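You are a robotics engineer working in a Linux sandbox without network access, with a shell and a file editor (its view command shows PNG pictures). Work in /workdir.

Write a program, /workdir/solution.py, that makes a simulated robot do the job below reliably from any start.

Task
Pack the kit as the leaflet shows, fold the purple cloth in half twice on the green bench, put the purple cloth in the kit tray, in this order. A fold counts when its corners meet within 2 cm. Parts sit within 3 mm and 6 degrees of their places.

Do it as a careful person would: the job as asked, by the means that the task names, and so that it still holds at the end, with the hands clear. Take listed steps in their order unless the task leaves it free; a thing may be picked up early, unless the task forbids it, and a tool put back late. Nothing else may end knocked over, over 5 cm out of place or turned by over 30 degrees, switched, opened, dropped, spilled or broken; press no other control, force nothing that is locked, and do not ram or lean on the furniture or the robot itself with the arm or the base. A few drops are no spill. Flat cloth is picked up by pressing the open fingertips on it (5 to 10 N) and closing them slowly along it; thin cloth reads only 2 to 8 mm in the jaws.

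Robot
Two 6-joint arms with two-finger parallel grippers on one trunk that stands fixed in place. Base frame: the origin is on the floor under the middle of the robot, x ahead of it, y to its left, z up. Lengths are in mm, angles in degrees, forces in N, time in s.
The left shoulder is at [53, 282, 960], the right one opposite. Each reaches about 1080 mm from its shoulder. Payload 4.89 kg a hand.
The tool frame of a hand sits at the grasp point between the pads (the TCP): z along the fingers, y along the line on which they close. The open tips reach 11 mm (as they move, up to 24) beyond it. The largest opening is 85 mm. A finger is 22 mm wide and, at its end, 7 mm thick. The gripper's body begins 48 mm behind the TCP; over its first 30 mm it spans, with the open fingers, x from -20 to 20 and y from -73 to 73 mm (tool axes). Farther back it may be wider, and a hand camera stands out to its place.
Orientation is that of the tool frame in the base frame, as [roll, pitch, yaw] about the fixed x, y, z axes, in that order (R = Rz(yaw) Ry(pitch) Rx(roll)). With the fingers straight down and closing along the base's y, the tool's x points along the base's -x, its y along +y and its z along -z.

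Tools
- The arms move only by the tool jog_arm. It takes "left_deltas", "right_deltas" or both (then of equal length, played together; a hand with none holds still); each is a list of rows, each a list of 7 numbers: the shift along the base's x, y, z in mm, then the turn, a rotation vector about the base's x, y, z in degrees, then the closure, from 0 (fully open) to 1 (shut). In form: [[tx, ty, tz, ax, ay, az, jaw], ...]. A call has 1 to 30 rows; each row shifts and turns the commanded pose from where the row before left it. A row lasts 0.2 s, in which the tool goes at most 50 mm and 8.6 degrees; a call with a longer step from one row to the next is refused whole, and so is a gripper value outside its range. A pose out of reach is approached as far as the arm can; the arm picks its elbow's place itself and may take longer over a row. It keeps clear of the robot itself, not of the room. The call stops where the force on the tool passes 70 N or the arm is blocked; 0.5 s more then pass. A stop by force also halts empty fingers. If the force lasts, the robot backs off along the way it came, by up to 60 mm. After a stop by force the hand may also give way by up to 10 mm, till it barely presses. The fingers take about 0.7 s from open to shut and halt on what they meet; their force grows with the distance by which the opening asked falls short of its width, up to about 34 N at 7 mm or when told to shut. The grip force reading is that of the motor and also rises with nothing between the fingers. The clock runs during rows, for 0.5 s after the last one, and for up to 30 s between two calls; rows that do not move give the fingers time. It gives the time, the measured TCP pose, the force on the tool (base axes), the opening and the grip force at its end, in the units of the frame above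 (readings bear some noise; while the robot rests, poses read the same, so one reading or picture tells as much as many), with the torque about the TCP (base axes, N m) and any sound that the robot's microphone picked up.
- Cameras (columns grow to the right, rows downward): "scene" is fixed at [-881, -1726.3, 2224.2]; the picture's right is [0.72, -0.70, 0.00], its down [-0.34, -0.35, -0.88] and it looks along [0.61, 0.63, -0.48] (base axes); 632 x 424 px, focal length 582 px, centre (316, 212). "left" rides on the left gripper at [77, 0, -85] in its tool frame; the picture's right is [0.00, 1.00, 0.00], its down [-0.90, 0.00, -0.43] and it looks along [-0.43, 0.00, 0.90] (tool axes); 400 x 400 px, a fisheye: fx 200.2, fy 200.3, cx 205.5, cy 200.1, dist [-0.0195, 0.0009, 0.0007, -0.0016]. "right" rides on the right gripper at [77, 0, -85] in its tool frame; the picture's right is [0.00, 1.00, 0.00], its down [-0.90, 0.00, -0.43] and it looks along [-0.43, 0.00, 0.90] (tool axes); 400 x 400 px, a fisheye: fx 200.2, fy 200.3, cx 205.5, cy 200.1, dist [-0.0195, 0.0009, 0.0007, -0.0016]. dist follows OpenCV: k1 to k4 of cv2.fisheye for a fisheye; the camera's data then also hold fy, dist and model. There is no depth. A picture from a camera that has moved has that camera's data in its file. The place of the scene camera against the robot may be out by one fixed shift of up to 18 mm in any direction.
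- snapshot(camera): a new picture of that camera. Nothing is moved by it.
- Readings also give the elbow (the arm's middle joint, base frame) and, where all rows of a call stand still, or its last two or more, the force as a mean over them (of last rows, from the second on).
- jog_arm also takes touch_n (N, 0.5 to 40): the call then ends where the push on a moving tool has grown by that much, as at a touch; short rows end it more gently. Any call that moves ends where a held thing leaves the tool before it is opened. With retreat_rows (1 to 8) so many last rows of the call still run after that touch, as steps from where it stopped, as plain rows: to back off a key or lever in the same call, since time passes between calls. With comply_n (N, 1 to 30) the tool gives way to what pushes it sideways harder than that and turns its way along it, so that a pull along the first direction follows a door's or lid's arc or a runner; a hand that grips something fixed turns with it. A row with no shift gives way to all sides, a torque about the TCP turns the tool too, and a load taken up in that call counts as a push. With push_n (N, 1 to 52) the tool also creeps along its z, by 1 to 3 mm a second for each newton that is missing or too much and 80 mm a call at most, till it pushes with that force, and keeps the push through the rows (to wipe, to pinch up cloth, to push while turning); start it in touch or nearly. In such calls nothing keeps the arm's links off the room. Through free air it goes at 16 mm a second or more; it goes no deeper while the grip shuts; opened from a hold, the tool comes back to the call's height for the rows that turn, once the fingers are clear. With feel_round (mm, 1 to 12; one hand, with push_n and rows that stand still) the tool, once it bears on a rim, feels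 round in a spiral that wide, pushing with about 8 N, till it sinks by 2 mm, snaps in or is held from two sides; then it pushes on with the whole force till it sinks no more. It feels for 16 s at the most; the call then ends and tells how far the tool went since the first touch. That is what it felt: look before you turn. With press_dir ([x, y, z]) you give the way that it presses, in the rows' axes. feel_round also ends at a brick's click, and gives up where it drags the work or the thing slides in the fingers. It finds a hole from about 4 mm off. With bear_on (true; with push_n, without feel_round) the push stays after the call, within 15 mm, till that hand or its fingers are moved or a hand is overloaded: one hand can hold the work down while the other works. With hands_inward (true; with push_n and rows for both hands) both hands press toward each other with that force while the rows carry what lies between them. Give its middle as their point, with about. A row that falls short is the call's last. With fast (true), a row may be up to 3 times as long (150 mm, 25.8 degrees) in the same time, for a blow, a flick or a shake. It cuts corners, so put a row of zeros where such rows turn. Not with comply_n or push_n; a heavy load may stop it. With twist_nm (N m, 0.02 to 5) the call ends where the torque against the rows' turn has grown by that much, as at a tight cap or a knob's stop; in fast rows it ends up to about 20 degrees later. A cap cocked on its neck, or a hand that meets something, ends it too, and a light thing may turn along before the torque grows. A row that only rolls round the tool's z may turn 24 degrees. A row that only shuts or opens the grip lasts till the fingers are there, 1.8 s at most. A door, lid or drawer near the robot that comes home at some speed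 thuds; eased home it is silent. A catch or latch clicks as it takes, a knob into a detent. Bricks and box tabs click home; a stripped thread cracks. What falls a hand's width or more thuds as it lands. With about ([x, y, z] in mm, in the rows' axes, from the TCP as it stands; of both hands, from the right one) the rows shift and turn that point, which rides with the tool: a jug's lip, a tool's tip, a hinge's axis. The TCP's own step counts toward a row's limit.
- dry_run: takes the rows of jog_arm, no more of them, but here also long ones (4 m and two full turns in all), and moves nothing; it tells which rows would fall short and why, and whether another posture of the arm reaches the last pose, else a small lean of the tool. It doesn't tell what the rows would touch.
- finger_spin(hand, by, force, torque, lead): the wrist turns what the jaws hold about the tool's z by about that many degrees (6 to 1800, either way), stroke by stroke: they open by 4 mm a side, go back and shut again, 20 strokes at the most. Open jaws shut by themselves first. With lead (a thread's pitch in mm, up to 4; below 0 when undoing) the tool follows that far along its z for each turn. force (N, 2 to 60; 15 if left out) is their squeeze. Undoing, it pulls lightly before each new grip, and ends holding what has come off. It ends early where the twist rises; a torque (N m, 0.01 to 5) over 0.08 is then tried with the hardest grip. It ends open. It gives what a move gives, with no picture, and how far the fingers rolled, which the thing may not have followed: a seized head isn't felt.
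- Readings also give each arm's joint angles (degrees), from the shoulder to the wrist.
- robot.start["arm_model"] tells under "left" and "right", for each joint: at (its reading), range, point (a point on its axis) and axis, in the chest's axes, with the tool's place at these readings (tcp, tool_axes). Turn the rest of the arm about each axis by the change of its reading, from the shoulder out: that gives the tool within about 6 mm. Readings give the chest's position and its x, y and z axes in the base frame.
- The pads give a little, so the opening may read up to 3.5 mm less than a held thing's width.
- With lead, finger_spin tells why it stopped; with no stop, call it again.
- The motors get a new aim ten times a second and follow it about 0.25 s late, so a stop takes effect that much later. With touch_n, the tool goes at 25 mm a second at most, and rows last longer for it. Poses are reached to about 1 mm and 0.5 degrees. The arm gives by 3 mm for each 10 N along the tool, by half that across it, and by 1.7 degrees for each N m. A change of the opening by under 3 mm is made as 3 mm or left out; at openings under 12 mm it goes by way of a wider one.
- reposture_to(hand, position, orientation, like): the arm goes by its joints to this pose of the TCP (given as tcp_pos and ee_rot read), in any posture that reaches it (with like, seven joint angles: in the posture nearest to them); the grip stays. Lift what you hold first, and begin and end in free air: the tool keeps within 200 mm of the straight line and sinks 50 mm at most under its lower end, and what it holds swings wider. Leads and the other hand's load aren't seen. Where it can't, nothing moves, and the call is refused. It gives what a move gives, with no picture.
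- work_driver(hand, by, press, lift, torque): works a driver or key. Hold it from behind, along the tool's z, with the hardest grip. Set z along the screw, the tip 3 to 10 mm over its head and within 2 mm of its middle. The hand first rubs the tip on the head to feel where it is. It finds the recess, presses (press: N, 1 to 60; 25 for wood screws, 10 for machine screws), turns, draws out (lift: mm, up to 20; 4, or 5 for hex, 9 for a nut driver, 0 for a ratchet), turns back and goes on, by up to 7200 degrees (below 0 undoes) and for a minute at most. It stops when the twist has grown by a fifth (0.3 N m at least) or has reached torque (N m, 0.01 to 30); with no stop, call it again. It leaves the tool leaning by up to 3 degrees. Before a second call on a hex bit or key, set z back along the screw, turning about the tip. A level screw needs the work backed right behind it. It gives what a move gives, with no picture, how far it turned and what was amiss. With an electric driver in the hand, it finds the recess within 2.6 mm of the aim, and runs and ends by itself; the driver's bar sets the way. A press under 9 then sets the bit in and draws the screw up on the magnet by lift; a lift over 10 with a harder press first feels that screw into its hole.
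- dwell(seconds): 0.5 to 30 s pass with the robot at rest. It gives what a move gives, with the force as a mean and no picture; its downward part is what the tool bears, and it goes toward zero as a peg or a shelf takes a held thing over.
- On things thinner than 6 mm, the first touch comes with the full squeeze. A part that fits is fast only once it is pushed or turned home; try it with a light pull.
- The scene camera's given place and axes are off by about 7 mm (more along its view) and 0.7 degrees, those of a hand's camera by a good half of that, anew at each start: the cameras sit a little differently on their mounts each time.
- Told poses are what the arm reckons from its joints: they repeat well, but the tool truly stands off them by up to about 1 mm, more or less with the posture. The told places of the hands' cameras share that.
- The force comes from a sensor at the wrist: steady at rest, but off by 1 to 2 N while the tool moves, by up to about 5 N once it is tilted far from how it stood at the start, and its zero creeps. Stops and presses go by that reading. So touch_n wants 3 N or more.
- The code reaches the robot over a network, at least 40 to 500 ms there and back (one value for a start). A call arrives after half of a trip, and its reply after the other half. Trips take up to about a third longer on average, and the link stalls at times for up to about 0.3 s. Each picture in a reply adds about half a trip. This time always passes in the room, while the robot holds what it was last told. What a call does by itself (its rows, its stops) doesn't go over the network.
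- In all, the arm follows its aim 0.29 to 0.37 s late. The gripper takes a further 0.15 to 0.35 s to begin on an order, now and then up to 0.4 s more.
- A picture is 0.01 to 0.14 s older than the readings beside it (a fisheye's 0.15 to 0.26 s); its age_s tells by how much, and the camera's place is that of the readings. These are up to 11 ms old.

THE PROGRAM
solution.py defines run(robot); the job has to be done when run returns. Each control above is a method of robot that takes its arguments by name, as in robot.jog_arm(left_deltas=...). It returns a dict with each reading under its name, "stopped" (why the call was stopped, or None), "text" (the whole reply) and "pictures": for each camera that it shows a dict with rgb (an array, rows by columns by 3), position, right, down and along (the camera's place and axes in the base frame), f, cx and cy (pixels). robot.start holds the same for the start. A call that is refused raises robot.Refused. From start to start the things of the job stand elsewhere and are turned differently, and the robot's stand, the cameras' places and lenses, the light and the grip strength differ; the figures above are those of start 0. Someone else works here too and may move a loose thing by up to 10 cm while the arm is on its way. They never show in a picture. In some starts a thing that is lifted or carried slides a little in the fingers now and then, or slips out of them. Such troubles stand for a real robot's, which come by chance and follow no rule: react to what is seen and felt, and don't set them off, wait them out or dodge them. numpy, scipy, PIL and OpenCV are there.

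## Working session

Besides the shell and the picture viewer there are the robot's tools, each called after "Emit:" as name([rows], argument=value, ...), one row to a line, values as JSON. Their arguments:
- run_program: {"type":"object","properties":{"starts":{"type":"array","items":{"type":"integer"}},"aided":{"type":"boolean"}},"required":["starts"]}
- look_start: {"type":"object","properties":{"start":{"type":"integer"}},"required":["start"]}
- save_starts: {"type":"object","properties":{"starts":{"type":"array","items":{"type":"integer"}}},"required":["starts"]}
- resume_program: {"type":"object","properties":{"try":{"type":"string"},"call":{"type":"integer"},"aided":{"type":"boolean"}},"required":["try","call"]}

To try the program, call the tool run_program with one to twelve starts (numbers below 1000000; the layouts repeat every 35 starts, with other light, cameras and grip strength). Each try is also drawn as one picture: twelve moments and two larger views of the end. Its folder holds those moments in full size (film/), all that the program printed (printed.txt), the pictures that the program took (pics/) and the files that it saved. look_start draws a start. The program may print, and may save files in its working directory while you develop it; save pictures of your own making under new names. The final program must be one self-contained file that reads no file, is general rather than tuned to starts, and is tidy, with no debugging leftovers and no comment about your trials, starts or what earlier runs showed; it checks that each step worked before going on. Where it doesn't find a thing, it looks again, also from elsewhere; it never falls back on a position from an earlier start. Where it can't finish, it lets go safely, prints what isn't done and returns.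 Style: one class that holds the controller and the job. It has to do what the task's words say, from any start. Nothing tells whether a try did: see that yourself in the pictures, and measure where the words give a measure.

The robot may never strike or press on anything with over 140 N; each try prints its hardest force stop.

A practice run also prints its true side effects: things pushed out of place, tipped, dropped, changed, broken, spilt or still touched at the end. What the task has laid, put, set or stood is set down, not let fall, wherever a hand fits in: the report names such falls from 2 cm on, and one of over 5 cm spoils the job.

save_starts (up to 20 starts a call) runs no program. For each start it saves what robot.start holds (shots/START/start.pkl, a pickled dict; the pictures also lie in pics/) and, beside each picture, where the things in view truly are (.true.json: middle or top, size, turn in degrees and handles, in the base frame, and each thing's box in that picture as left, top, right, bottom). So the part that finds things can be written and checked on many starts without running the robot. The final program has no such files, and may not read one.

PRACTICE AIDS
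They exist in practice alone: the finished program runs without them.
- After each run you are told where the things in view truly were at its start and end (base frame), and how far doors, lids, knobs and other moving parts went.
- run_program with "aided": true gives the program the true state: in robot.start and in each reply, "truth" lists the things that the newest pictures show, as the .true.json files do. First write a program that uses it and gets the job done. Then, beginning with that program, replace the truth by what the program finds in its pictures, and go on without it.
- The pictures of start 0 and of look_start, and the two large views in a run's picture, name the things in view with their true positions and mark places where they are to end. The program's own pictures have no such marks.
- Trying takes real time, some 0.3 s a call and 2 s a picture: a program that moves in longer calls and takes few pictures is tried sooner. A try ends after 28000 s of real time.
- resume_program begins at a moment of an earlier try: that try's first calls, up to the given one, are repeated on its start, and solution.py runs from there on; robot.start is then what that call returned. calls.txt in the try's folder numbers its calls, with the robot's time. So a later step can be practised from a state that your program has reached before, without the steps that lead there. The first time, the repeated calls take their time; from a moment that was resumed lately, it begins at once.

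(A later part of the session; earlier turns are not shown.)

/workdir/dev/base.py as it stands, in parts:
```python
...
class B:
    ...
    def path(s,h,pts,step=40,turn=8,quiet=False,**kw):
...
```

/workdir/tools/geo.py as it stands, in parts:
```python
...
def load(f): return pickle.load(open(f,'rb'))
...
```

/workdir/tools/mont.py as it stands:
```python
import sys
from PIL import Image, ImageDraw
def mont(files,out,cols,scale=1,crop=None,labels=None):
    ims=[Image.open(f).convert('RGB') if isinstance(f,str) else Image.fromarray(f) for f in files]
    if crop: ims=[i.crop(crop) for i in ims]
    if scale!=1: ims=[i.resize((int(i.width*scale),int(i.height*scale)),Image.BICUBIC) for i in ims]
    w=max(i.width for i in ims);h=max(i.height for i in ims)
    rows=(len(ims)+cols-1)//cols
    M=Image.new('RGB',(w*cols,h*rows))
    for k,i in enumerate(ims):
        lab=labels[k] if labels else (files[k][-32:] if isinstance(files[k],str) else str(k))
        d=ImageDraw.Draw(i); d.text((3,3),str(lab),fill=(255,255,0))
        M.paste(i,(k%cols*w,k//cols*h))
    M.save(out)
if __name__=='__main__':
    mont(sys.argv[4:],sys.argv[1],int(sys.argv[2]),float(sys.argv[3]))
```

Emit:
run_program(starts=[224,225,226,227,228,229,230,231,232,233,234,235], aided=false)

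```text
start 224: the program ran to its end; ended at 814 s after 436 calls; force stops 0; side effects: none; picture: runs/078_start224/film.png
truly, at the start (base frame, mm): kit tray middle [772.0, 44.0, 769.0], turned -100.0 degrees; short black spool middle [847.0, -203.0, 766.0], turned 176.0 degrees; short red spool middle [694.0, -265.0, 766.0], turned 50.0 degrees; short teal spool middle [904.0, -302.0, 766.0], turned -45.0 degrees; short purple spool middle [842.0, -143.0, 766.0], turned -133.0 degrees; short white spool middle [654.0, -327.0, 766.0], turned 8.0 degrees; yellow bead tube middle [749.0, -264.0, 768.0], turned 109.0 degrees; pink bead tube middle [798.0, -281.0, 768.0], turned -26.0 degrees; blue bead tube middle [760.0, -161.0, 768.0], turned -152.0 degrees; orange bead tube middle [675.0, -194.0, 768.0], turned 180.0 degrees; green bead tube middle [748.0, -218.0, 768.0], turned -75.0 degrees; purple cloth middle [783.0, 332.0, 741.0], its own corners [[637.0, 463.0, 741.0], [650.0, 203.0, 741.0], [914.0, 210.0, 741.0], [902.0, 470.0, 741.0]], 100% lying open; green bench top [875.0, 260.0, 740.0], turned -90.0 degrees; kit tray top [714.0, 54.0, 745.0], turned -100.0 degrees
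truly, at the end (base frame, mm): kit tray middle [772.0, 46.0, 769.0], turned -100.0 degrees; short black spool middle [897.0, 108.0, 790.0], turned 170.0 degrees; short red spool middle [890.0, 67.0, 790.0], turned 90.0 degrees; short teal spool middle [882.0, 25.0, 790.0], turned -35.0 degrees; short purple spool middle [875.0, -15.0, 790.0], turned -151.0 degrees; short white spool middle [867.0, -57.0, 790.0], turned 17.0 degrees; yellow bead tube middle [836.0, 119.0, 773.0], turned 84.0 degrees; pink bead tube middle [829.0, 79.0, 773.0], turned -41.0 degrees; blue bead tube middle [822.0, 37.0, 773.0], turned 175.0 degrees; orange bead tube middle [814.0, -4.0, 773.0], turned 164.0 degrees; green bead tube middle [806.0, -45.0, 773.0], turned -90.0 degrees; purple cloth middle [719.0, 63.0, 749.0], its own corners [[662.0, 127.0, 746.0], [660.0, 117.0, 746.0], [669.0, 130.0, 747.0], [663.0, 121.0, 748.0]], 26% lying open; green bench top [875.0, 260.0, 740.0], turned -90.0 degrees; kit tray top [714.0, 56.0, 745.0], turned -100.0 degrees; class kit leaflet middle [1053.0, -100.0, 873.0], turned -90.0 degrees
The kit is packed, and the folded cloth lies in the tray.

start 225: the program ran to its end; ended at 773 s after 422 calls; force stops 0; side effects: none; picture: runs/078_start225/film.png
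truly, at the start (base frame, mm): kit tray middle [786.0, 93.0, 769.0], turned -96.0 degrees; short black spool middle [821.0, -85.0, 766.0], turned -88.0 degrees; short red spool middle [838.0, -143.0, 766.0], turned -128.0 degrees; short teal spool middle [864.0, -218.0, 766.0], turned -126.0 degrees; short purple spool middle [752.0, -92.0, 766.0], turned 22.0 degrees; short white spool middle [763.0, -200.0, 766.0], turned -75.0 degrees; yellow bead tube middle [888.0, -75.0, 768.0], turned -151.0 degrees; pink bead tube middle [704.0, -178.0, 768.0], turned 28.0 degrees; blue bead tube middle [669.0, -292.0, 768.0], turned 60.0 degrees; orange bead tube middle [683.0, -82.0, 768.0], turned 161.0 degrees; green bead tube middle [795.0, -254.0, 768.0], turned 145.0 degrees; purple cloth middle [808.0, 392.0, 741.0], its own corners [[674.0, 534.0, 741.0], [666.0, 274.0, 741.0], [929.0, 259.0, 741.0], [938.0, 517.0, 741.0]], 100% lying open; green bench top [875.0, 310.0, 740.0], turned -90.0 degrees; kit tray top [727.0, 99.0, 745.0], turned -96.0 degrees
truly, at the end (base frame, mm): kit tray middle [785.0, 96.0, 769.0], turned -96.0 degrees; short black spool middle [905.0, 168.0, 790.0], turned -138.0 degrees; short red spool middle [900.0, 126.0, 790.0], turned -157.0 degrees; short teal spool middle [896.0, 83.0, 790.0], turned -96.0 degrees; short purple spool middle [891.0, 42.0, 790.0], turned 7.0 degrees; short white spool middle [887.0, 1.0, 790.0], turned -115.0 degrees; yellow bead tube middle [844.0, 174.0, 773.0], turned -171.0 degrees; pink bead tube middle [839.0, 132.0, 773.0], turned 18.0 degrees; blue bead tube middle [834.0, 91.0, 773.0], turned 49.0 degrees; orange bead tube middle [831.0, 49.0, 773.0], turned 151.0 degrees; green bead tube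 middle [825.0, 7.0, 773.0], turned 134.0 degrees; purple cloth middle [730.0, 111.0, 749.0], its own corners [[667.0, 168.0, 746.0], [669.0, 155.0, 747.0], [667.0, 168.0, 747.0], [666.0, 159.0, 748.0]], 28% lying open; green bench top [875.0, 310.0, 740.0], turned -90.0 degrees; kit tray top [726.0, 102.0, 745.0], turned -96.0 degrees; class kit leaflet middle [1053.0, -50.0, 873.0], turned -90.0 degrees
The kit is packed, and the folded cloth lies in the tray.

start 226: the program ran to its end; ended at 730 s after 431 calls; force stops 0; side effects: none; picture: runs/078_start226/film.png
truly, at the start (base frame, mm): kit tray middle [771.0, 57.0, 769.0], turned -93.0 degrees; short black spool middle [679.0, -389.0, 766.0], turned -165.0 degrees; short red spool middle [847.0, -363.0, 766.0], turned -14.0 degrees; short teal spool middle [888.0, -219.0, 766.0], turned 130.0 degrees; short purple spool middle [709.0, -250.0, 766.0], turned -6.0 degrees; short white spool middle [763.0, -189.0, 766.0], turned 174.0 degrees; yellow bead tube middle [875.0, -96.0, 768.0], turned 176.0 degrees; pink bead tube middle [765.0, -124.0, 768.0], turned -41.0 degrees; blue bead tube middle [656.0, -328.0, 768.0], turned 0.0 degrees; orange bead tube middle [819.0, -274.0, 768.0], turned 81.0 degrees; green bead tube middle [653.0, -129.0, 768.0], turned 29.0 degrees; purple cloth middle [777.0, 360.0, 741.0], its own corners [[657.0, 514.0, 741.0], [624.0, 256.0, 741.0], [884.0, 216.0, 741.0], [917.0, 471.0, 741.0]], 100% lying open; green bench top [875.0, 260.0, 740.0], turned -90.0 degrees; kit tray top [712.0, 60.0, 745.0], turned -93.0 degrees
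truly, at the end (base frame, mm): kit tray middle [771.0, 61.0, 769.0], turned -94.0 degrees; short black spool middle [888.0, 137.0, 790.0], turned -164.0 degrees; short red spool middle [885.0, 95.0, 790.0], turned 1.0 degrees; short teal spool middle [883.0, 54.0, 790.0], turned 145.0 degrees; short purple spool middle [880.0, 12.0, 790.0], turned 8.0 degrees; short white spool middle [877.0, -30.0, 790.0], turned -172.0 degrees; yellow bead tube middle [826.0, 142.0, 773.0], turned 142.0 degrees; pink bead tube middle [824.0, 100.0, 773.0], turned -52.0 degrees; blue bead tube middle [822.0, 58.0, 773.0], turned -11.0 degrees; orange bead tube middle [818.0, 16.0, 773.0], turned 70.0 degrees; green bead tube middle [816.0, -26.0, 773.0], turned 19.0 degrees; purple cloth middle [714.0, 74.0, 749.0], its own corners [[650.0, 134.0, 746.0], [654.0, 127.0, 747.0], [656.0, 133.0, 749.0], [657.0, 126.0, 750.0]], 27% lying open; green bench top [875.0, 260.0, 740.0], turned -90.0 degrees; kit tray top [712.0, 64.0, 745.0], turned -94.0 degrees; class kit leaflet middle [1053.0, -100.0, 873.0], turned -90.0 degrees
The kit is packed, and the folded cloth lies in the tray.

start 227: the program ran to its end; ended at 647 s after 424 calls; force stops 0; side effects: none; picture: runs/078_start227/film.png
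truly, at the start (base frame, mm): kit tray middle [786.0, 123.0, 769.0], turned -90.0 degrees; short black spool middle [785.0, -109.0, 766.0], turned -142.0 degrees; short red spool middle [836.0, -277.0, 766.0], turned -172.0 degrees; short teal spool middle [802.0, -211.0, 766.0], turned -119.0 degrees; short purple spool middle [897.0, -197.0, 766.0], turned -46.0 degrees; short white spool middle [651.0, -244.0, 766.0], turned 100.0 degrees; yellow bead tube middle [729.0, -199.0, 768.0], turned 129.0 degrees; pink bead tube middle [820.0, -53.0, 768.0], turned 63.0 degrees; blue bead tube middle [716.0, -112.0, 768.0], turned 80.0 degrees; orange bead tube middle [655.0, -145.0, 768.0], turned 86.0 degrees; green bead tube middle [652.0, -87.0, 768.0], turned -129.0 degrees; purple cloth middle [816.0, 399.0, 741.0], its own corners [[705.0, 559.0, 741.0], [658.0, 303.0, 742.0], [916.0, 250.0, 741.0], [964.0, 503.0, 741.0]], 100% lying open; green bench top [875.0, 310.0, 740.0], turned -90.0 degrees; kit tray top [727.0, 124.0, 745.0], turned -90.0 degrees
truly, at the end (base frame, mm): kit tray middle [787.0, 125.0, 769.0], turned -91.0 degrees; short black spool middle [901.0, 208.0, 790.0], turned 163.0 degrees; short red spool middle [900.0, 166.0, 790.0], turned -163.0 degrees; short teal spool middle [899.0, 123.0, 790.0], turned -129.0 degrees; short purple spool middle [898.0, 82.0, 790.0], turned -26.0 degrees; short white spool middle [898.0, 40.0, 790.0], turned 120.0 degrees; yellow bead tube middle [839.0, 208.0, 773.0], turned 114.0 degrees; pink bead tube middle [837.0, 167.0, 773.0], turned 53.0 degrees; blue bead tube middle [838.0, 125.0, 773.0], turned 31.0 degrees; orange bead tube middle [836.0, 83.0, 773.0], turned 80.0 degrees; green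 bead tube middle [836.0, 41.0, 773.0], turned -133.0 degrees; purple cloth middle [725.0, 136.0, 750.0], its own corners [[662.0, 189.0, 747.0], [667.0, 180.0, 747.0], [665.0, 179.0, 748.0], [662.0, 186.0, 748.0]], 26% lying open; green bench top [875.0, 310.0, 740.0], turned -90.0 degrees; kit tray top [728.0, 126.0, 745.0], turned -91.0 degrees; class kit leaflet middle [1048.0, -9.0, 873.0], turned -91.0 degrees
The kit is packed, and the folded cloth lies in the tray.

start 228: the program ran to its end; ended at 669 s after 441 calls; force stops 0; side effects: none; picture: runs/078_start228/film.png
truly, at the start (base frame, mm): kit tray middle [831.0, 72.0, 769.0], turned -92.0 degrees; short black spool middle [753.0, -153.0, 766.0], turned 83.0 degrees; short red spool middle [824.0, -260.0, 766.0], turned -49.0 degrees; short teal spool middle [967.0, -129.0, 766.0], turned -103.0 degrees; short purple spool middle [758.0, -330.0, 766.0], turned 88.0 degrees; short white spool middle [887.0, -107.0, 766.0], turned 129.0 degrees; yellow bead tube middle [826.0, -86.0, 768.0], turned 55.0 degrees; pink bead tube middle [806.0, -182.0, 768.0], turned 30.0 degrees; blue bead tube middle [906.0, -215.0, 768.0], turned 3.0 degrees; orange bead tube middle [713.0, -207.0, 768.0], turned -128.0 degrees; green bead tube middle [737.0, -90.0, 768.0], turned 14.0 degrees; purple cloth middle [872.0, 364.0, 741.0], its own corners [[756.0, 520.0, 741.0], [717.0, 264.0, 741.0], [976.0, 219.0, 741.0], [1016.0, 474.0, 741.0]], 100% lying open; green bench top [925.0, 260.0, 740.0], turned -90.0 degrees; kit tray top [772.0, 74.0, 745.0], turned -92.0 degrees
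truly, at the end (base frame, mm): kit tray middle [831.0, 77.0, 769.0], turned -93.0 degrees; short black spool middle [947.0, 156.0, 790.0], turned 68.0 degrees; short red spool middle [945.0, 114.0, 790.0], turned -50.0 degrees; short teal spool middle [943.0, 71.0, 790.0], turned -99.0 degrees; short purple spool middle [941.0, 30.0, 790.0], turned 97.0 degrees; short white spool middle [939.0, -12.0, 790.0], turned 103.0 degrees; yellow bead tube middle [885.0, 159.0, 773.0], turned 39.0 degrees; pink bead tube middle [883.0, 117.0, 773.0], turned 0.0 degrees; blue bead tube middle [881.0, 75.0, 773.0], turned -2.0 degrees; orange bead tube middle [880.0, 32.0, 773.0], turned -134.0 degrees; green bead tube middle [877.0, -9.0, 773.0], turned 4.0 degrees; purple cloth middle [773.0, 87.0, 749.0], its own corners [[709.0, 137.0, 746.0], [712.0, 129.0, 747.0], [712.0, 145.0, 746.0], [708.0, 135.0, 748.0]], 27% lying open; green bench top [925.0, 260.0, 740.0], turned -90.0 degrees; kit tray top [772.0, 80.0, 745.0], turned -93.0 degrees; class kit leaflet middle [1103.0, -100.0, 873.0], turned -90.0 degrees
The kit is packed, and the folded cloth lies in the tray.

start 229: the program ran to its end; ended at 709 s after 448 calls; force stops 0; side effects: none; picture: runs/078_start229/film.png
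truly, at the start (base frame, mm): kit tray middle [794.0, 153.0, 769.0], turned -89.0 degrees; short black spool middle [906.0, -82.0, 766.0], turned -172.0 degrees; short red spool middle [666.0, -83.0, 766.0], turned 117.0 degrees; short teal spool middle [812.0, -11.0, 766.0], turned -9.0 degrees; short purple spool middle [735.0, -158.0, 766.0], turned 8.0 degrees; short white spool middle [835.0, -136.0, 766.0], turned 156.0 degrees; yellow bead tube middle [717.0, -101.0, 768.0], turned 90.0 degrees; pink bead tube middle [649.0, -212.0, 768.0], turned -147.0 degrees; blue bead tube middle [745.0, -23.0, 768.0], turned -159.0 degrees; orange bead tube middle [877.0, -223.0, 768.0], turned 124.0 degrees; green bead tube middle [896.0, -8.0, 768.0], turned -170.0 degrees; purple cloth middle [820.0, 468.0, 741.0], its own corners [[729.0, 640.0, 741.0], [651.0, 392.0, 741.0], [900.0, 307.0, 741.0], [979.0, 555.0, 741.0]], 100% lying open; green bench top [875.0, 360.0, 740.0], turned -90.0 degrees; kit tray top [735.0, 152.0, 745.0], turned -89.0 degrees
truly, at the end (base frame, mm): kit tray middle [794.0, 161.0, 769.0], turned -90.0 degrees; short black spool middle [907.0, 244.0, 790.0], turned -162.0 degrees; short red spool middle [906.0, 202.0, 790.0], turned 151.0 degrees; short teal spool middle [906.0, 160.0, 790.0], turned -40.0 degrees; short purple spool middle [906.0, 118.0, 790.0], turned 47.0 degrees; short white spool middle [906.0, 76.0, 790.0], turned -179.0 degrees; yellow bead tube middle [846.0, 245.0, 773.0], turned 76.0 degrees; pink bead tube middle [845.0, 203.0, 773.0], turned -153.0 degrees; blue bead tube middle [845.0, 161.0, 773.0], turned -165.0 degrees; orange bead tube middle [844.0, 119.0, 773.0], turned 117.0 degrees; green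 bead tube middle [844.0, 77.0, 773.0], turned -176.0 degrees; purple cloth middle [735.0, 156.0, 750.0], its own corners [[664.0, 203.0, 746.0], [668.0, 222.0, 746.0], [679.0, 226.0, 751.0], [681.0, 202.0, 750.0]], 30% lying open; green bench top [875.0, 360.0, 740.0], turned -90.0 degrees; kit tray top [735.0, 161.0, 745.0], turned -90.0 degrees; class kit leaflet middle [1053.0, 0.0, 873.0], turned -90.0 degrees
The kit is packed, and the folded cloth lies in the tray.

start 230: the program ran to its end; ended at 826 s after 421 calls; force stops 0; side effects: none; picture: runs/078_start230/film.png
truly, at the start (base frame, mm): kit tray middle [825.0, 70.0, 769.0], turned -91.0 degrees; short black spool middle [710.0, -315.0, 766.0], turned 35.0 degrees; short red spool middle [814.0, -112.0, 766.0], turned -44.0 degrees; short teal spool middle [678.0, -157.0, 766.0], turned -165.0 degrees; short purple spool middle [779.0, -211.0, 766.0], turned -49.0 degrees; short white spool middle [872.0, -230.0, 766.0], turned -119.0 degrees; yellow bead tube middle [887.0, -120.0, 768.0], turned -57.0 degrees; pink bead tube middle [744.0, -129.0, 768.0], turned -166.0 degrees; blue bead tube middle [943.0, -235.0, 768.0], turned 140.0 degrees; orange bead tube middle [767.0, -354.0, 768.0], turned 151.0 degrees; green bead tube middle [953.0, -111.0, 768.0], turned 50.0 degrees; purple cloth middle [847.0, 385.0, 741.0], its own corners [[736.0, 545.0, 741.0], [689.0, 289.0, 741.0], [947.0, 236.0, 741.0], [995.0, 491.0, 741.0]], 100% lying open; green bench top [925.0, 260.0, 740.0], turned -90.0 degrees; kit tray top [766.0, 71.0, 745.0], turned -91.0 degrees
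truly, at the end (base frame, mm): kit tray middle [824.0, 72.0, 769.0], turned -92.0 degrees; short black spool middle [939.0, 152.0, 790.0], turned 29.0 degrees; short red spool middle [938.0, 110.0, 790.0], turned -64.0 degrees; short teal spool middle [936.0, 68.0, 790.0], turned -161.0 degrees; short purple spool middle [934.0, 26.0, 790.0], turned -35.0 degrees; short white spool middle [933.0, -16.0, 790.0], turned -100.0 degrees; yellow bead tube middle [878.0, 155.0, 773.0], turned -74.0 degrees; pink bead tube middle [875.0, 113.0, 773.0], turned -172.0 degrees; blue bead tube middle [874.0, 71.0, 773.0], turned 134.0 degrees; orange bead tube middle [873.0, 29.0, 773.0], turned 145.0 degrees; green bead tube middle [870.0, -13.0, 773.0], turned 44.0 degrees; purple cloth middle [765.0, 85.0, 750.0], its own corners [[698.0, 142.0, 746.0], [702.0, 132.0, 747.0], [704.0, 142.0, 748.0], [700.0, 129.0, 748.0]], 26% lying open; green bench top [925.0, 260.0, 740.0], turned -90.0 degrees; kit tray top [765.0, 75.0, 745.0], turned -92.0 degrees; class kit leaflet middle [1103.0, -100.0, 873.0], turned -90.0 degrees
The kit is packed, and the folded cloth lies in the tray.

start 231: the program ran to its end; ended at 625 s after 414 calls; force stops 0; side effects: none; picture: runs/078_start231/film.png
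truly, at the start (base frame, mm): kit tray middle [772.0, 56.0, 769.0], turned -94.0 degrees; short black spool middle [687.0, -272.0, 766.0], turned 71.0 degrees; short red spool middle [807.0, -346.0, 766.0], turned 11.0 degrees; short teal spool middle [834.0, -208.0, 766.0], turned 9.0 degrees; short purple spool middle [638.0, -180.0, 766.0], turned 80.0 degrees; short white spool middle [645.0, -344.0, 766.0], turned -116.0 degrees; yellow bead tube middle [753.0, -266.0, 768.0], turned -42.0 degrees; pink bead tube middle [795.0, -103.0, 768.0], turned -164.0 degrees; blue bead tube middle [888.0, -270.0, 768.0], turned 97.0 degrees; orange bead tube middle [848.0, -114.0, 768.0], turned 116.0 degrees; green bead tube middle [749.0, -113.0, 768.0], turned 20.0 degrees; purple cloth middle [789.0, 372.0, 741.0], its own corners [[635.0, 491.0, 741.0], [666.0, 233.0, 741.0], [929.0, 259.0, 741.0], [898.0, 516.0, 741.0]], 100% lying open; green bench top [875.0, 260.0, 740.0], turned -90.0 degrees; kit tray top [713.0, 61.0, 745.0], turned -94.0 degrees
truly, at the end (base frame, mm): kit tray middle [771.0, 58.0, 769.0], turned -94.0 degrees; short black spool middle [888.0, 134.0, 790.0], turned 71.0 degrees; short red spool middle [885.0, 92.0, 790.0], turned 26.0 degrees; short teal spool middle [882.0, 50.0, 790.0], turned 34.0 degrees; short purple spool middle [879.0, 8.0, 790.0], turned 95.0 degrees; short white spool middle [876.0, -34.0, 790.0], turned -101.0 degrees; yellow bead tube middle [826.0, 139.0, 773.0], turned -62.0 degrees; pink bead tube middle [824.0, 97.0, 773.0], turned -134.0 degrees; blue bead tube middle [821.0, 54.0, 773.0], turned 87.0 degrees; orange bead tube middle [817.0, 13.0, 773.0], turned 106.0 degrees; green bead tube middle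 [815.0, -30.0, 773.0], turned 11.0 degrees; purple cloth middle [716.0, 77.0, 750.0], its own corners [[652.0, 132.0, 746.0], [657.0, 121.0, 747.0], [656.0, 119.0, 748.0], [648.0, 125.0, 747.0]], 26% lying open; green bench top [875.0, 260.0, 740.0], turned -90.0 degrees; kit tray top [712.0, 62.0, 745.0], turned -94.0 degrees; class kit leaflet middle [1053.0, -100.0, 873.0], turned -90.0 degrees
The kit is packed, and the folded cloth lies in the tray.

start 232: the program ran to its end; ended at 698 s after 429 calls; force stops 0; side effects: none; picture: runs/078_start232/film.png
truly, at the start (base frame, mm): kit tray middle [789.0, 42.0, 769.0], turned -92.0 degrees; short black spool middle [701.0, -171.0, 766.0], turned -118.0 degrees; short red spool middle [790.0, -185.0, 766.0], turned -44.0 degrees; short teal spool middle [885.0, -313.0, 766.0], turned 133.0 degrees; short purple spool middle [740.0, -249.0, 766.0], turned 4.0 degrees; short white spool middle [827.0, -249.0, 766.0], turned 83.0 degrees; yellow bead tube middle [772.0, -314.0, 768.0], turned -156.0 degrees; pink bead tube middle [708.0, -324.0, 768.0], turned -134.0 degrees; blue bead tube middle [913.0, -121.0, 768.0], turned 41.0 degrees; orange bead tube middle [800.0, -116.0, 768.0], turned -177.0 degrees; green bead tube middle [888.0, -185.0, 768.0], turned -43.0 degrees; purple cloth middle [814.0, 339.0, 741.0], its own corners [[677.0, 478.0, 741.0], [675.0, 218.0, 741.0], [938.0, 209.0, 741.0], [942.0, 468.0, 741.0]], 100% lying open; green bench top [875.0, 260.0, 740.0], turned -90.0 degrees; kit tray top [730.0, 44.0, 745.0], turned -92.0 degrees
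truly, at the end (base frame, mm): kit tray middle [790.0, 44.0, 769.0], turned -92.0 degrees; short black spool middle [905.0, 124.0, 790.0], turned -94.0 degrees; short red spool middle [904.0, 82.0, 790.0], turned 11.0 degrees; short teal spool middle [902.0, 40.0, 790.0], turned 149.0 degrees; short purple spool middle [901.0, -2.0, 790.0], turned -6.0 degrees; short white spool middle [899.0, -44.0, 790.0], turned 98.0 degrees; yellow bead tube middle [845.0, 127.0, 773.0], turned 152.0 degrees; pink bead tube middle [842.0, 85.0, 773.0], turned -145.0 degrees; blue bead tube middle [840.0, 42.0, 773.0], turned 35.0 degrees; orange bead tube middle [838.0, 1.0, 773.0], turned 178.0 degrees; green bead tube middle [837.0, -41.0, 773.0], turned -49.0 degrees; purple cloth middle [735.0, 58.0, 749.0], its own corners [[666.0, 112.0, 746.0], [670.0, 104.0, 747.0], [674.0, 112.0, 748.0], [672.0, 107.0, 748.0]], 27% lying open; green bench top [875.0, 260.0, 740.0], turned -90.0 degrees; kit tray top [732.0, 47.0, 745.0], turned -92.0 degrees; class kit leaflet middle [1053.0, -100.0, 873.0], turned -90.0 degrees
The kit is packed, and the folded cloth lies in the tray.

start 233: the program ran to its end; ended at 643 s after 426 calls; force stops 0; side effects: none; picture: runs/078_start233/film.png
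truly, at the start (base frame, mm): kit tray middle [814.0, 53.0, 769.0], turned -90.0 degrees; short black spool middle [701.0, -335.0, 766.0], turned -35.0 degrees; short red spool middle [785.0, -269.0, 766.0], turned -151.0 degrees; short teal spool middle [716.0, -141.0, 766.0], turned -68.0 degrees; short purple spool middle [850.0, -191.0, 766.0], turned -36.0 degrees; short white spool middle [860.0, -127.0, 766.0], turned 101.0 degrees; yellow bead tube middle [958.0, -217.0, 768.0], turned -173.0 degrees; pink bead tube middle [901.0, -285.0, 768.0], turned 70.0 degrees; blue bead tube middle [770.0, -105.0, 768.0], turned 23.0 degrees; orange bead tube middle [944.0, -339.0, 768.0], turned 136.0 degrees; green bead tube middle [706.0, -90.0, 768.0], turned -84.0 degrees; purple cloth middle [803.0, 316.0, 741.0], its own corners [[657.0, 446.0, 741.0], [671.0, 187.0, 741.0], [934.0, 195.0, 741.0], [922.0, 452.0, 741.0]], 100% lying open; green bench top [925.0, 260.0, 740.0], turned -90.0 degrees; kit tray top [755.0, 53.0, 745.0], turned -90.0 degrees
truly, at the end (base frame, mm): kit tray middle [813.0, 54.0, 769.0], turned -90.0 degrees; short black spool middle [926.0, 137.0, 790.0], turned -50.0 degrees; short red spool middle [925.0, 96.0, 790.0], turned -141.0 degrees; short teal spool middle [925.0, 54.0, 790.0], turned -78.0 degrees; short purple spool middle [925.0, 11.0, 790.0], turned -17.0 degrees; short white spool middle [925.0, -31.0, 790.0], turned 121.0 degrees; yellow bead tube middle [865.0, 137.0, 773.0], turned 172.0 degrees; pink bead tube middle [863.0, 96.0, 773.0], turned 85.0 degrees; blue bead tube middle [863.0, 54.0, 773.0], turned 8.0 degrees; orange bead tube middle [863.0, 12.0, 773.0], turned 131.0 degrees; green bead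 tube middle [863.0, -30.0, 773.0], turned -114.0 degrees; purple cloth middle [757.0, 61.0, 749.0], its own corners [[687.0, 114.0, 746.0], [693.0, 105.0, 747.0], [695.0, 118.0, 750.0], [696.0, 114.0, 750.0]], 27% lying open; green bench top [925.0, 260.0, 740.0], turned -90.0 degrees; kit tray top [754.0, 54.0, 745.0], turned -90.0 degrees; class kit leaflet middle [1091.0, -87.0, 873.0], turned -89.0 degrees
The kit is packed, and the folded cloth lies in the tray.

start 234: the program ran to its end; ended at 735 s after 425 calls; force stops 0; side effects: none; picture: runs/078_start234/film.png
truly, at the start (base frame, mm): kit tray middle [782.0, 113.0, 769.0], turned -91.0 degrees; short black spool middle [760.0, -217.0, 766.0], turned 50.0 degrees; short red spool middle [899.0, -223.0, 766.0], turned -30.0 degrees; short teal spool middle [866.0, -53.0, 766.0], turned -95.0 degrees; short purple spool middle [820.0, -243.0, 766.0], turned 166.0 degrees; short white spool middle [658.0, -46.0, 766.0], turned -44.0 degrees; yellow bead tube middle [775.0, -115.0, 768.0], turned -23.0 degrees; pink bead tube middle [676.0, -141.0, 768.0], turned 113.0 degrees; blue bead tube middle [845.0, -139.0, 768.0], turned 167.0 degrees; orange bead tube middle [690.0, -222.0, 768.0], turned -56.0 degrees; green bead tube middle [681.0, -292.0, 768.0], turned 74.0 degrees; purple cloth middle [793.0, 403.0, 741.0], its own corners [[615.0, 482.0, 741.0], [708.0, 239.0, 741.0], [955.0, 329.0, 741.0], [864.0, 570.0, 741.0]], 100% lying open; green bench top [875.0, 310.0, 740.0], turned -90.0 degrees; kit tray top [723.0, 114.0, 745.0], turned -91.0 degrees
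truly, at the end (base frame, mm): kit tray middle [782.0, 116.0, 769.0], turned -91.0 degrees; short black spool middle [895.0, 198.0, 790.0], turned 36.0 degrees; short red spool middle [894.0, 156.0, 790.0], turned -50.0 degrees; short teal spool middle [894.0, 114.0, 790.0], turned -82.0 degrees; short purple spool middle [893.0, 71.0, 790.0], turned -176.0 degrees; short white spool middle [892.0, 30.0, 790.0], turned -24.0 degrees; yellow bead tube middle [834.0, 199.0, 773.0], turned -37.0 degrees; pink bead tube middle [832.0, 156.0, 773.0], turned 147.0 degrees; blue bead tube middle [832.0, 115.0, 773.0], turned 162.0 degrees; orange bead tube middle [832.0, 73.0, 773.0], turned -75.0 degrees; green bead tube middle [830.0, 31.0, 773.0], turned 70.0 degrees; purple cloth middle [719.0, 116.0, 749.0], its own corners [[662.0, 176.0, 746.0], [665.0, 168.0, 747.0], [664.0, 177.0, 748.0], [655.0, 163.0, 748.0]], 26% lying open; green bench top [875.0, 310.0, 740.0], turned -90.0 degrees; kit tray top [723.0, 117.0, 745.0], turned -91.0 degrees; class kit leaflet middle [1047.0, -68.0, 873.0], turned -92.0 degrees
The kit is packed, and the folded cloth lies in the tray.

start 235: the program ran to its end; ended at 787 s after 432 calls; force stops 0; side effects: none; picture: runs/078_start235/film.png
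truly, at the start (base frame, mm): kit tray middle [821.0, 39.0, 769.0], turned -92.0 degrees; short black spool middle [845.0, -255.0, 766.0], turned 76.0 degrees; short red spool middle [821.0, -130.0, 766.0], turned 60.0 degrees; short teal spool middle [925.0, -279.0, 766.0], turned 150.0 degrees; short purple spool middle [829.0, -194.0, 766.0], turned -101.0 degrees; short white spool middle [766.0, -347.0, 766.0], turned -102.0 degrees; yellow bead tube middle [710.0, -300.0, 768.0], turned 76.0 degrees; pink bead tube middle [741.0, -187.0, 768.0], turned 136.0 degrees; blue bead tube middle [758.0, -289.0, 768.0], turned 88.0 degrees; orange bead tube middle [758.0, -125.0, 768.0], turned -109.0 degrees; green bead tube middle [838.0, -311.0, 768.0], turned 94.0 degrees; purple cloth middle [807.0, 371.0, 741.0], its own corners [[667.0, 507.0, 741.0], [669.0, 247.0, 741.0], [933.0, 244.0, 741.0], [931.0, 503.0, 741.0]], 100% lying open; green bench top [925.0, 260.0, 740.0], turned -90.0 degrees; kit tray top [762.0, 40.0, 745.0], turned -92.0 degrees
truly, at the end (base frame, mm): kit tray middle [824.0, 40.0, 769.0], turned -93.0 degrees; short black spool middle [939.0, 120.0, 790.0], turned 45.0 degrees; short red spool middle [937.0, 77.0, 790.0], turned 40.0 degrees; short teal spool middle [936.0, 36.0, 790.0], turned 159.0 degrees; short purple spool middle [934.0, -6.0, 790.0], turned -82.0 degrees; short white spool middle [932.0, -48.0, 790.0], turned -83.0 degrees; yellow bead tube middle [877.0, 123.0, 773.0], turned 109.0 degrees; pink bead tube middle [875.0, 81.0, 773.0], turned 124.0 degrees; blue bead tube middle [874.0, 39.0, 773.0], turned 82.0 degrees; orange bead tube middle [872.0, -3.0, 773.0], turned -114.0 degrees; green bead tube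 middle [870.0, -45.0, 773.0], turned 88.0 degrees; purple cloth middle [762.0, 47.0, 752.0], its own corners [[706.0, 103.0, 748.0], [709.0, 93.0, 747.0], [709.0, 92.0, 748.0], [704.0, 99.0, 748.0]], 26% lying open; green bench top [925.0, 260.0, 740.0], turned -90.0 degrees; kit tray top [765.0, 43.0, 745.0], turned -93.0 degrees; class kit leaflet middle [1087.0, -82.0, 873.0], turned -89.0 degrees
The kit is packed, and the folded cloth lies in the tray.
```

```bash
cd /workdir; python - <<'E'
import glob,json,numpy as np,sys
sys.path[:0]=['/workdir/tools']
from mont import mont
fs=sorted(glob.glob('/workdir/runs/078_start229/pics/*.png'))
fs=[f for f in fs if int(f.split('/')[-1][:3])>=315][-20:]
labs=[]
for f in fs:
    p=json.load(open(f[:-3]+'json')); labs.append(f.split('/')[-1][:-4]+' '+str(np.round(p['position']).astype(int)))
mont(fs,'/workdir/tmp/a.png',5,0.95,labels=labs)
E
```

```text
(no output)
```

View /workdir/tmp/a.png

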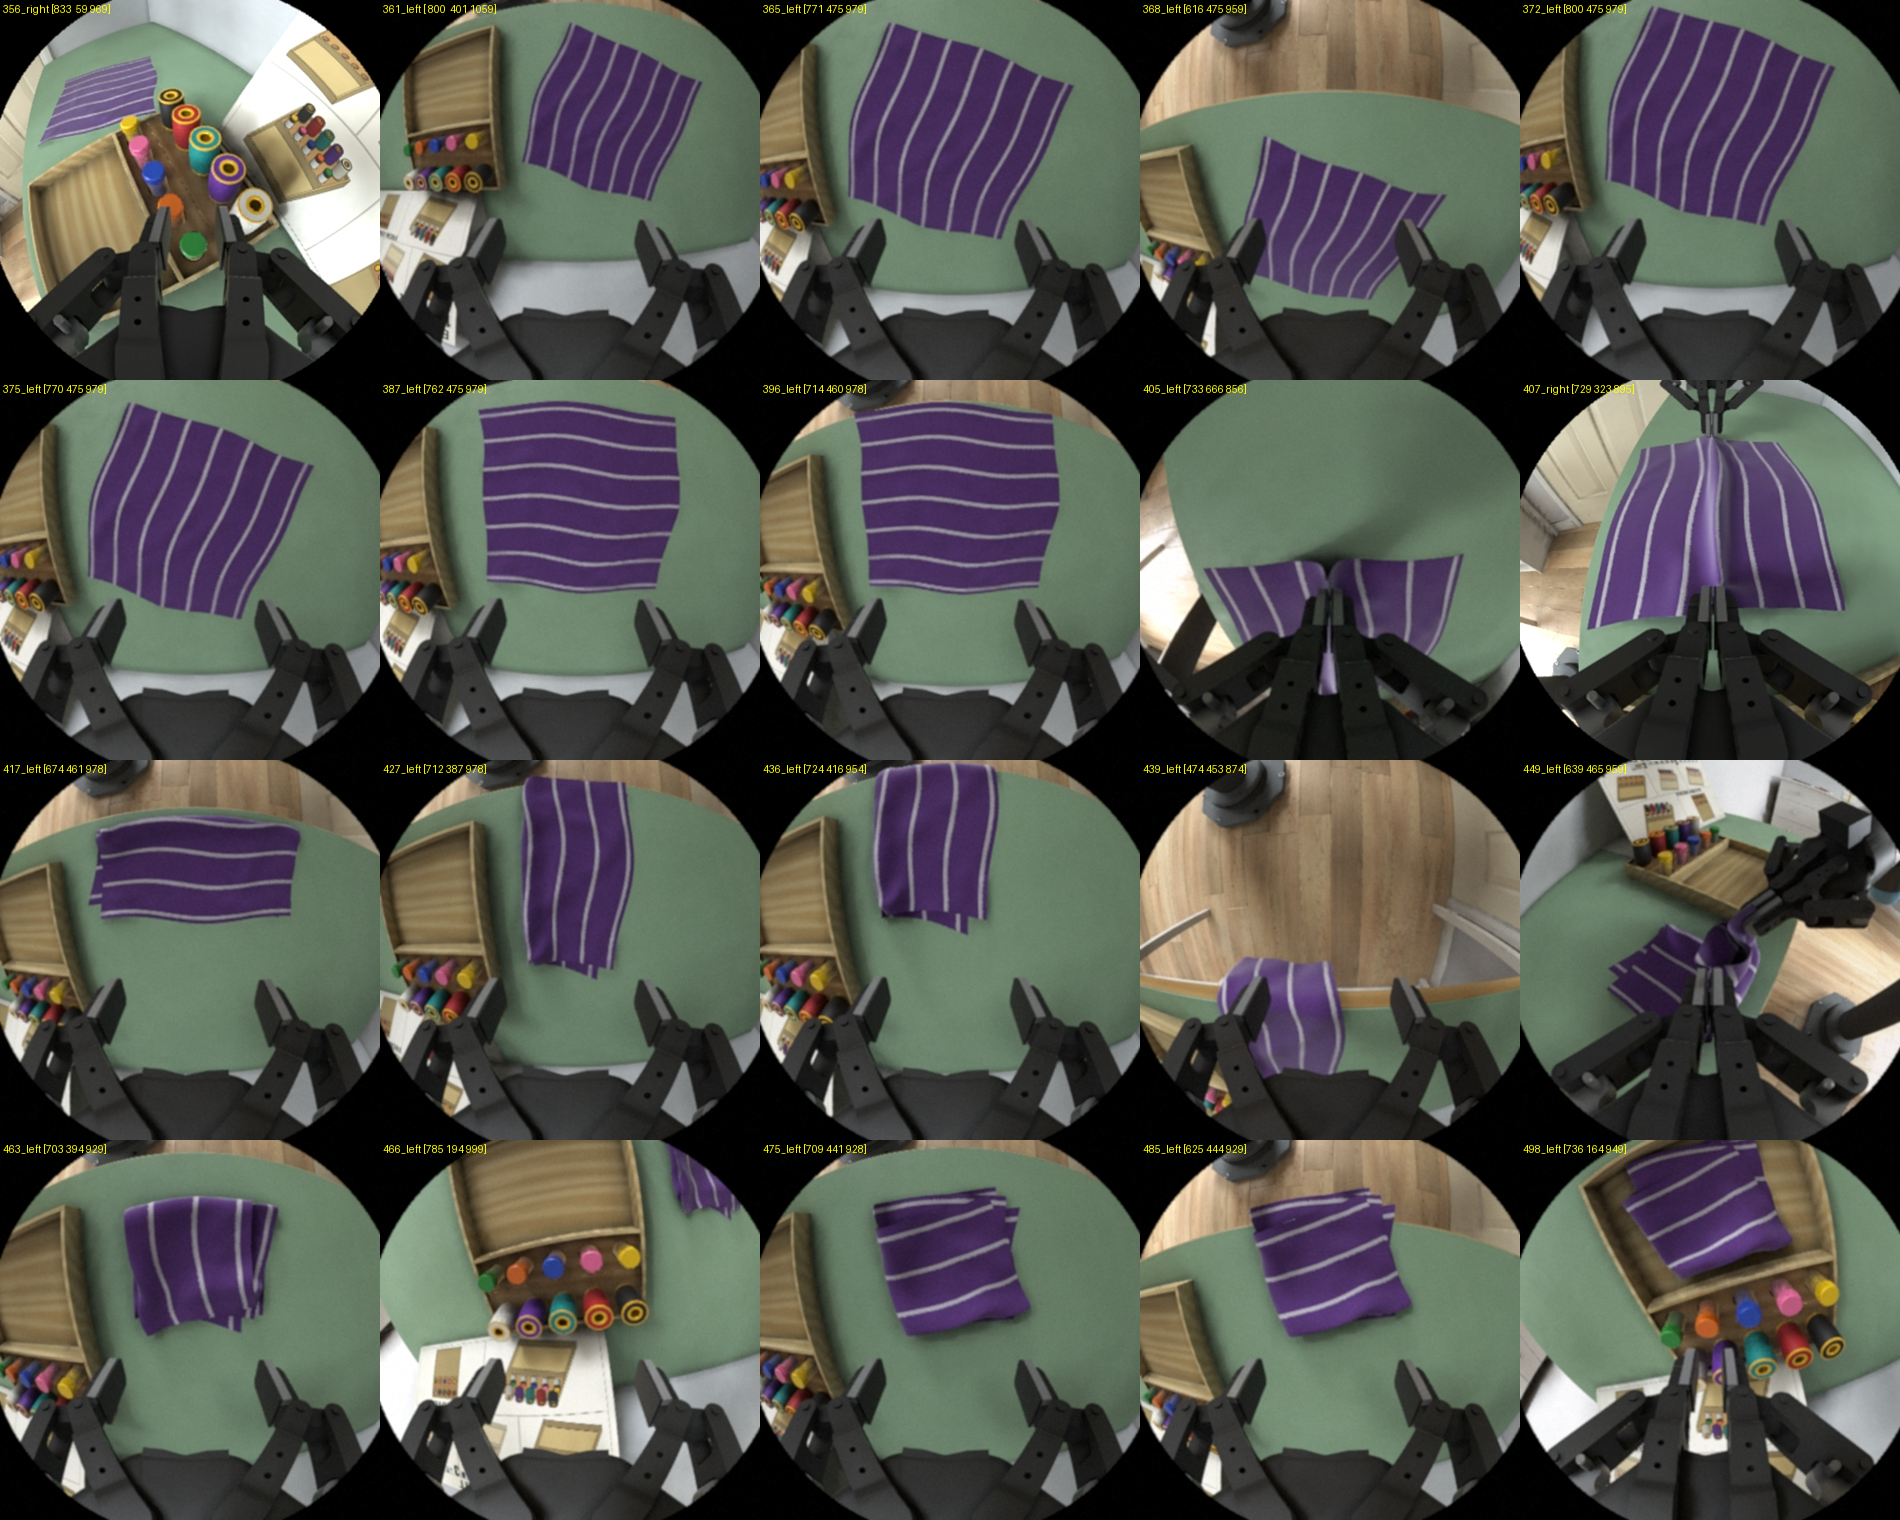

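```bash
cd /workdir; cat src/x1.py; cat tools/lg.py; cat src/x4.py; sed -n '/def fold_once/,/def halves_match/p' src/p7_cloth.py | tail -18
```

```text
import os, json
DEF = dict(ll=8, ins=0, g=32, stop="", full=1, spin=1, pats=[], px=45, py=48, spy=0)
def variant():
    for f in sorted(os.listdir('/workdir/tmp/q')):
        try: os.rename('/workdir/tmp/q/'+f,'/workdir/tmp/qd/'+f)
        except OSError as e: continue
        v = json.load(open('/workdir/tmp/qd/'+f)); return {**DEF, **v}
    return DEF
LOG = {}
class Done(Exception): pass
class X(Dev2):
    def C(s):
        C = super().C(); return None if C is None else np.roll(C, s.v['spin'], 0)
    def rec(s, tag, **k):
        t = s.robot.truth.get('purple cloth')
        if tag in LOG: old = LOG.pop(tag); LOG[tag + '_' + str(old['call'])] = old
        LOG[tag] = dict(C=s.C(), t=t, L=s.pose('left'), R=s.pose('right'), gap=[s.reading[h + '_finger_gap'] for h in HANDS], E=s.edge, tray=(s.tray_middle, s.tray_axes), call=s.robot.calls, mount=s.mount['left'], **k)
        pickle.dump(LOG, open('log.pkl', 'wb'))
    def probe(s, tag, **k):
        if tag not in ('up', 'top1', 'down1', 'before', 'edge', 'open', 'pin', 'halfleft', 'halfright') or s.v['spy']: s.look('left')
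        if s.v['spy'] and tag in ('edge', 'in', 'pinched', 'hang'):
            if tag == 'edge': c = at(k['want'], 745); s.go('right', c + [-70, -150, 60], attitude(60, 62, 180), 85)
            s.look('right')
        s.rec(tag, **k)
    def prc(s, tag, **k): s.rec(tag, **k); print(tag, spread(s.C()), end=' ')
    def see_flap(s, y):
        c = KitPacker.see_flap(s, y); s.rec('flap', seen=c); return c
    def halves_match(s, *a): return KitPacker.halves_match(s, *a)
    def see_corner(s, *a): return KitPacker.see_corner(s, *a)
    def calibrate(s, h): KitPacker.calibrate(s, h)
    def find_edge(s, y): KitPacker.find_edge(s, y)
    def plan_first_fold(s): return KitPacker.plan_first_fold(s)
    def lay_out(s, *a):
        c = KitPacker.lay_out(s, *a); s.rec('flat', seen=c); return c
    def fold_once(s, near):
        c = KitPacker.fold_once(s, near); s.rec('f1', seen=c)
        if s.v['stop'] == 'f1': raise Done()
        return c
    def fold_twice(s, strip):
        c = KitPacker.fold_twice(s, strip); s.prc('f2', seen=c); return c
    def pat(s, i, s0, s1, g0, g1, f):
        C = s.C(); k = C[:, :2].mean(0); D = unit(k - s.robot.truth['purple cloth']['centre'][:2]); A = attitude(bearing(D), 0)
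        s.press({'left': (k - s0 * D, A)}, g0, f, TRAY_FLOOR + 8)
        p = s.pose('left')[0]
        if s1 != s0 or g0 != g1: s.go('left', p + at((s0 - s1) * D, 0), None, g1, rows=8, push_n=f, press_dir=DOWNWARD)
        s.go('left', s.pose('left')[0] + 50 * UP, step=15)
        s.look_from('left', at(k - 60 * D, 930), A); s.prc(f'pat{i}')
    def cloth_only(s):
        LOG['v'] = s.v
        s.calibrate('left')
        s.play({"left": ([600, 520, 1030], attitude(0, 0), None), "right": ([700, -220, 1000], attitude(-70, 0), None)}, {"right": ([600, -150, 960], attitude(50, 20, 180), None)})
        s.leaflet_foot = 980; s.fold_cloth(); s.stow_cloth()
        for i, v in enumerate(s.v['pats']): s.pat(i, *v)
SAVE = False
def resumed(d, robot):
    import glob
    for f in glob.glob('/workdir/runs/05[4-9]_*/log.pkl') + glob.glob('/workdir/runs/0[6-9]*/log.pkl'):
        L = pickle.load(open(f, 'rb'))
        if 'f2' in L and 'seen' in L['f2'] and np.allclose(L['f2']['L'][0], robot.start['left_tcp_pos'], atol=0.3):
            g = L['f2']; d.edge = g['E']; d.tray_middle, d.tray_axes = g['tray']; d.square = g['seen']; d.leaflet_foot = 980
            d.mount['left'] = g.get('mount') if 'mount' in g else pickle.load(open(sorted(glob.glob(f[:-7] + 'v*see_cloth.pkl'))[-1], 'rb'))['mount']
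            d.gap = {h: min(85, robot.start[h + '_finger_gap']) for h in HANDS}; LOG['v'] = d.v; LOG['f2'] = {k: x for k, x in g.items() if k != 'seen'}
            return True
def run(robot):
    d = X(Spy(robot)); d.v = variant()
    try:
        if robot.start['time'] < 1 and d.v['full']: LOG['v'] = d.v; d.work()
        elif robot.start['time'] < 1: d.cloth_only()
        else: assert resumed(d, robot); d.stow_cloth()
    except Done: pass
    except Exception: print(traceback.format_exc()[-300:])
import sys,glob,pickle,numpy as np
def I(v): return ' '.join(f'{x:.0f}' for x in np.ravel(v)).replace('-0 ','0 ')
def sp(C): return np.linalg.norm(C[:,None]-C,axis=-1).max()
def logs(r):
    for f in sorted(glob.glob(f'/workdir/runs/{r}_*/log.pkl')): yield f.split('/')[-2].replace('start',''),pickle.load(open(f,'rb'))
def tip(P): return P[0]+24*P[1][:,2]
def dtz(g):
    C=g['C']; M=C-C.mean(0); D=C[:,:2].mean(0)-g['t']['centre'][:2]; D/=np.linalg.norm(D); T=np.array([-D[1],D[0]])
    return f"{sp(C):.0f} D[{I(M[:,:2]@D)}] T[{I(M[:,:2]@T)}] z[{I(C[:,2]-C[:,2].min())}]"
def diffv(L,all_):
    return {k:v for k,v in L['v'].items() if any(o['v'].get(k)!=v for o in all_)}
if __name__=='__main__':
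    A=[x for r in sys.argv[2:] for x in logs(r)]
    for n,L in A:
        o=[n,str(diffv(L,[l for _,l in A])).replace("'",'').replace(': ','=')]
        try:
          if sys.argv[1]=='fold':
            pass
            o+=['half',I([L[k]['uneven'] for k in L if k.startswith('half')])]
            C=L['f1']['C']; o+=['f1',I((C[0]-C[3])[:2]),'|',I((C[1]-C[2])[:2])]
            C=L['flap']['C']; o+=['| flap err',I(L['flap']['seen']+4-C[3,1])]
            g=L['took']; C=g['C']; o+=['| took',I(C[[0,3]].mean(0)-tip(g['L']))]
            g=L['up']; C=g['C']; o+=['| up',I(C[[0,3]].mean(0)-tip(g['L'])),'ferr',I(g['far']-C[1:3,:2].mean(0))]; far=C[1:3,:2].mean(0)
            g=L['laid']; C=g['C']; t=tip(g['L']); o+=['| laid',I(C[[0,3]].mean(0)-t),'fmov',I(C[1:3,:2].mean(0)-far)]
            for k in ['f2']: C=L[k]['C']; o+=['|',k,I(C[[0,3]].mean(0)-t)]
            o+=['| top-bot',I((C[[0,3]].mean(0)-C[1:3].mean(0))[:2]),'03',I(C[0]-C[3]),'12',I(C[1]-C[2]),'=',I(sp(C))]
          else:
            for k in L:
                if k in ('f2','f3') or k.startswith('pat'): o+=[k,dtz(L[k]),'|']
                elif k in ('down','open2'): o+=[k[:3],I(sp(L[k]['C'])),'|']
                elif k in ('edge','in','pinched'): g=L[k]; C=g['C']; o+=[k[:3],I(sp(C)),'at',I(C.mean(0)-(np.r_[g['want'],740] if k=='edge' else tip(g['L']))),*(['est',I(g['est']-C[:,:2].mean(0))] if k=='edge' and 'est' in g else []),*(['gap',f"{g['gap'][0]:.1f}"] if k=='pinched' else []),'|']
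            if 'f3' in L: g=L['f3']; m,AX=g['tray']; K=(np.array(g['t']['corners'])[:,:2]-m)@AX.T+[0,59]; o+=['len',I(np.linalg.norm(g['C'][:,:2].mean(0)-g['t']['centre'][:2])),'top',I(g['t']['top_z']-745),'uv',I(K.min(0)),I(K.max(0))]
        except KeyError as e: o+=['no',str(e)]
        print(*o)
class H(X):
    def use(s, hand):
        if hand != s.busy: print('use', hand, end=' ')
        super().use(hand)
    def hand_over(s, part):
        print('HO', end=' '); return super().hand_over(part)
def run(robot):
    d = H(Spy(robot)); d.v = variant()
    try: LOG['v'] = d.v; d.work()
    except Exception: print(traceback.format_exc()[-400:])
            near = middle
        else:
            raise Failure("the cloth cannot be pinched up")
        self.play(*legs[1:3], step=15)
        self.probe("top1")
        self.expect_cloth(*HANDS)
        self.play(*legs[3:], step=12)
        self.probe("down1")
        self.play({**dict.fromkeys(HANDS, (None, None, 16)), "rows": 2})
        self.play(*({hand: (self.pose(hand)[0] + at(-back * ahead, up), None, None) for hand in HANDS}
                    for back, up in ((25, 6), (40, 60), (40, 130))), step=15)
        self.park("right")
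        strip = self.see_cloth(middle - 40 * ahead)
        if np.abs(self.sides_of(strip) - CLOTH * np.array([0.5, 1, 0.5, 1])).max() > 25:
            raise Failure("the first fold has not come out right")
        return strip

    def halves_match(self, corners):
```

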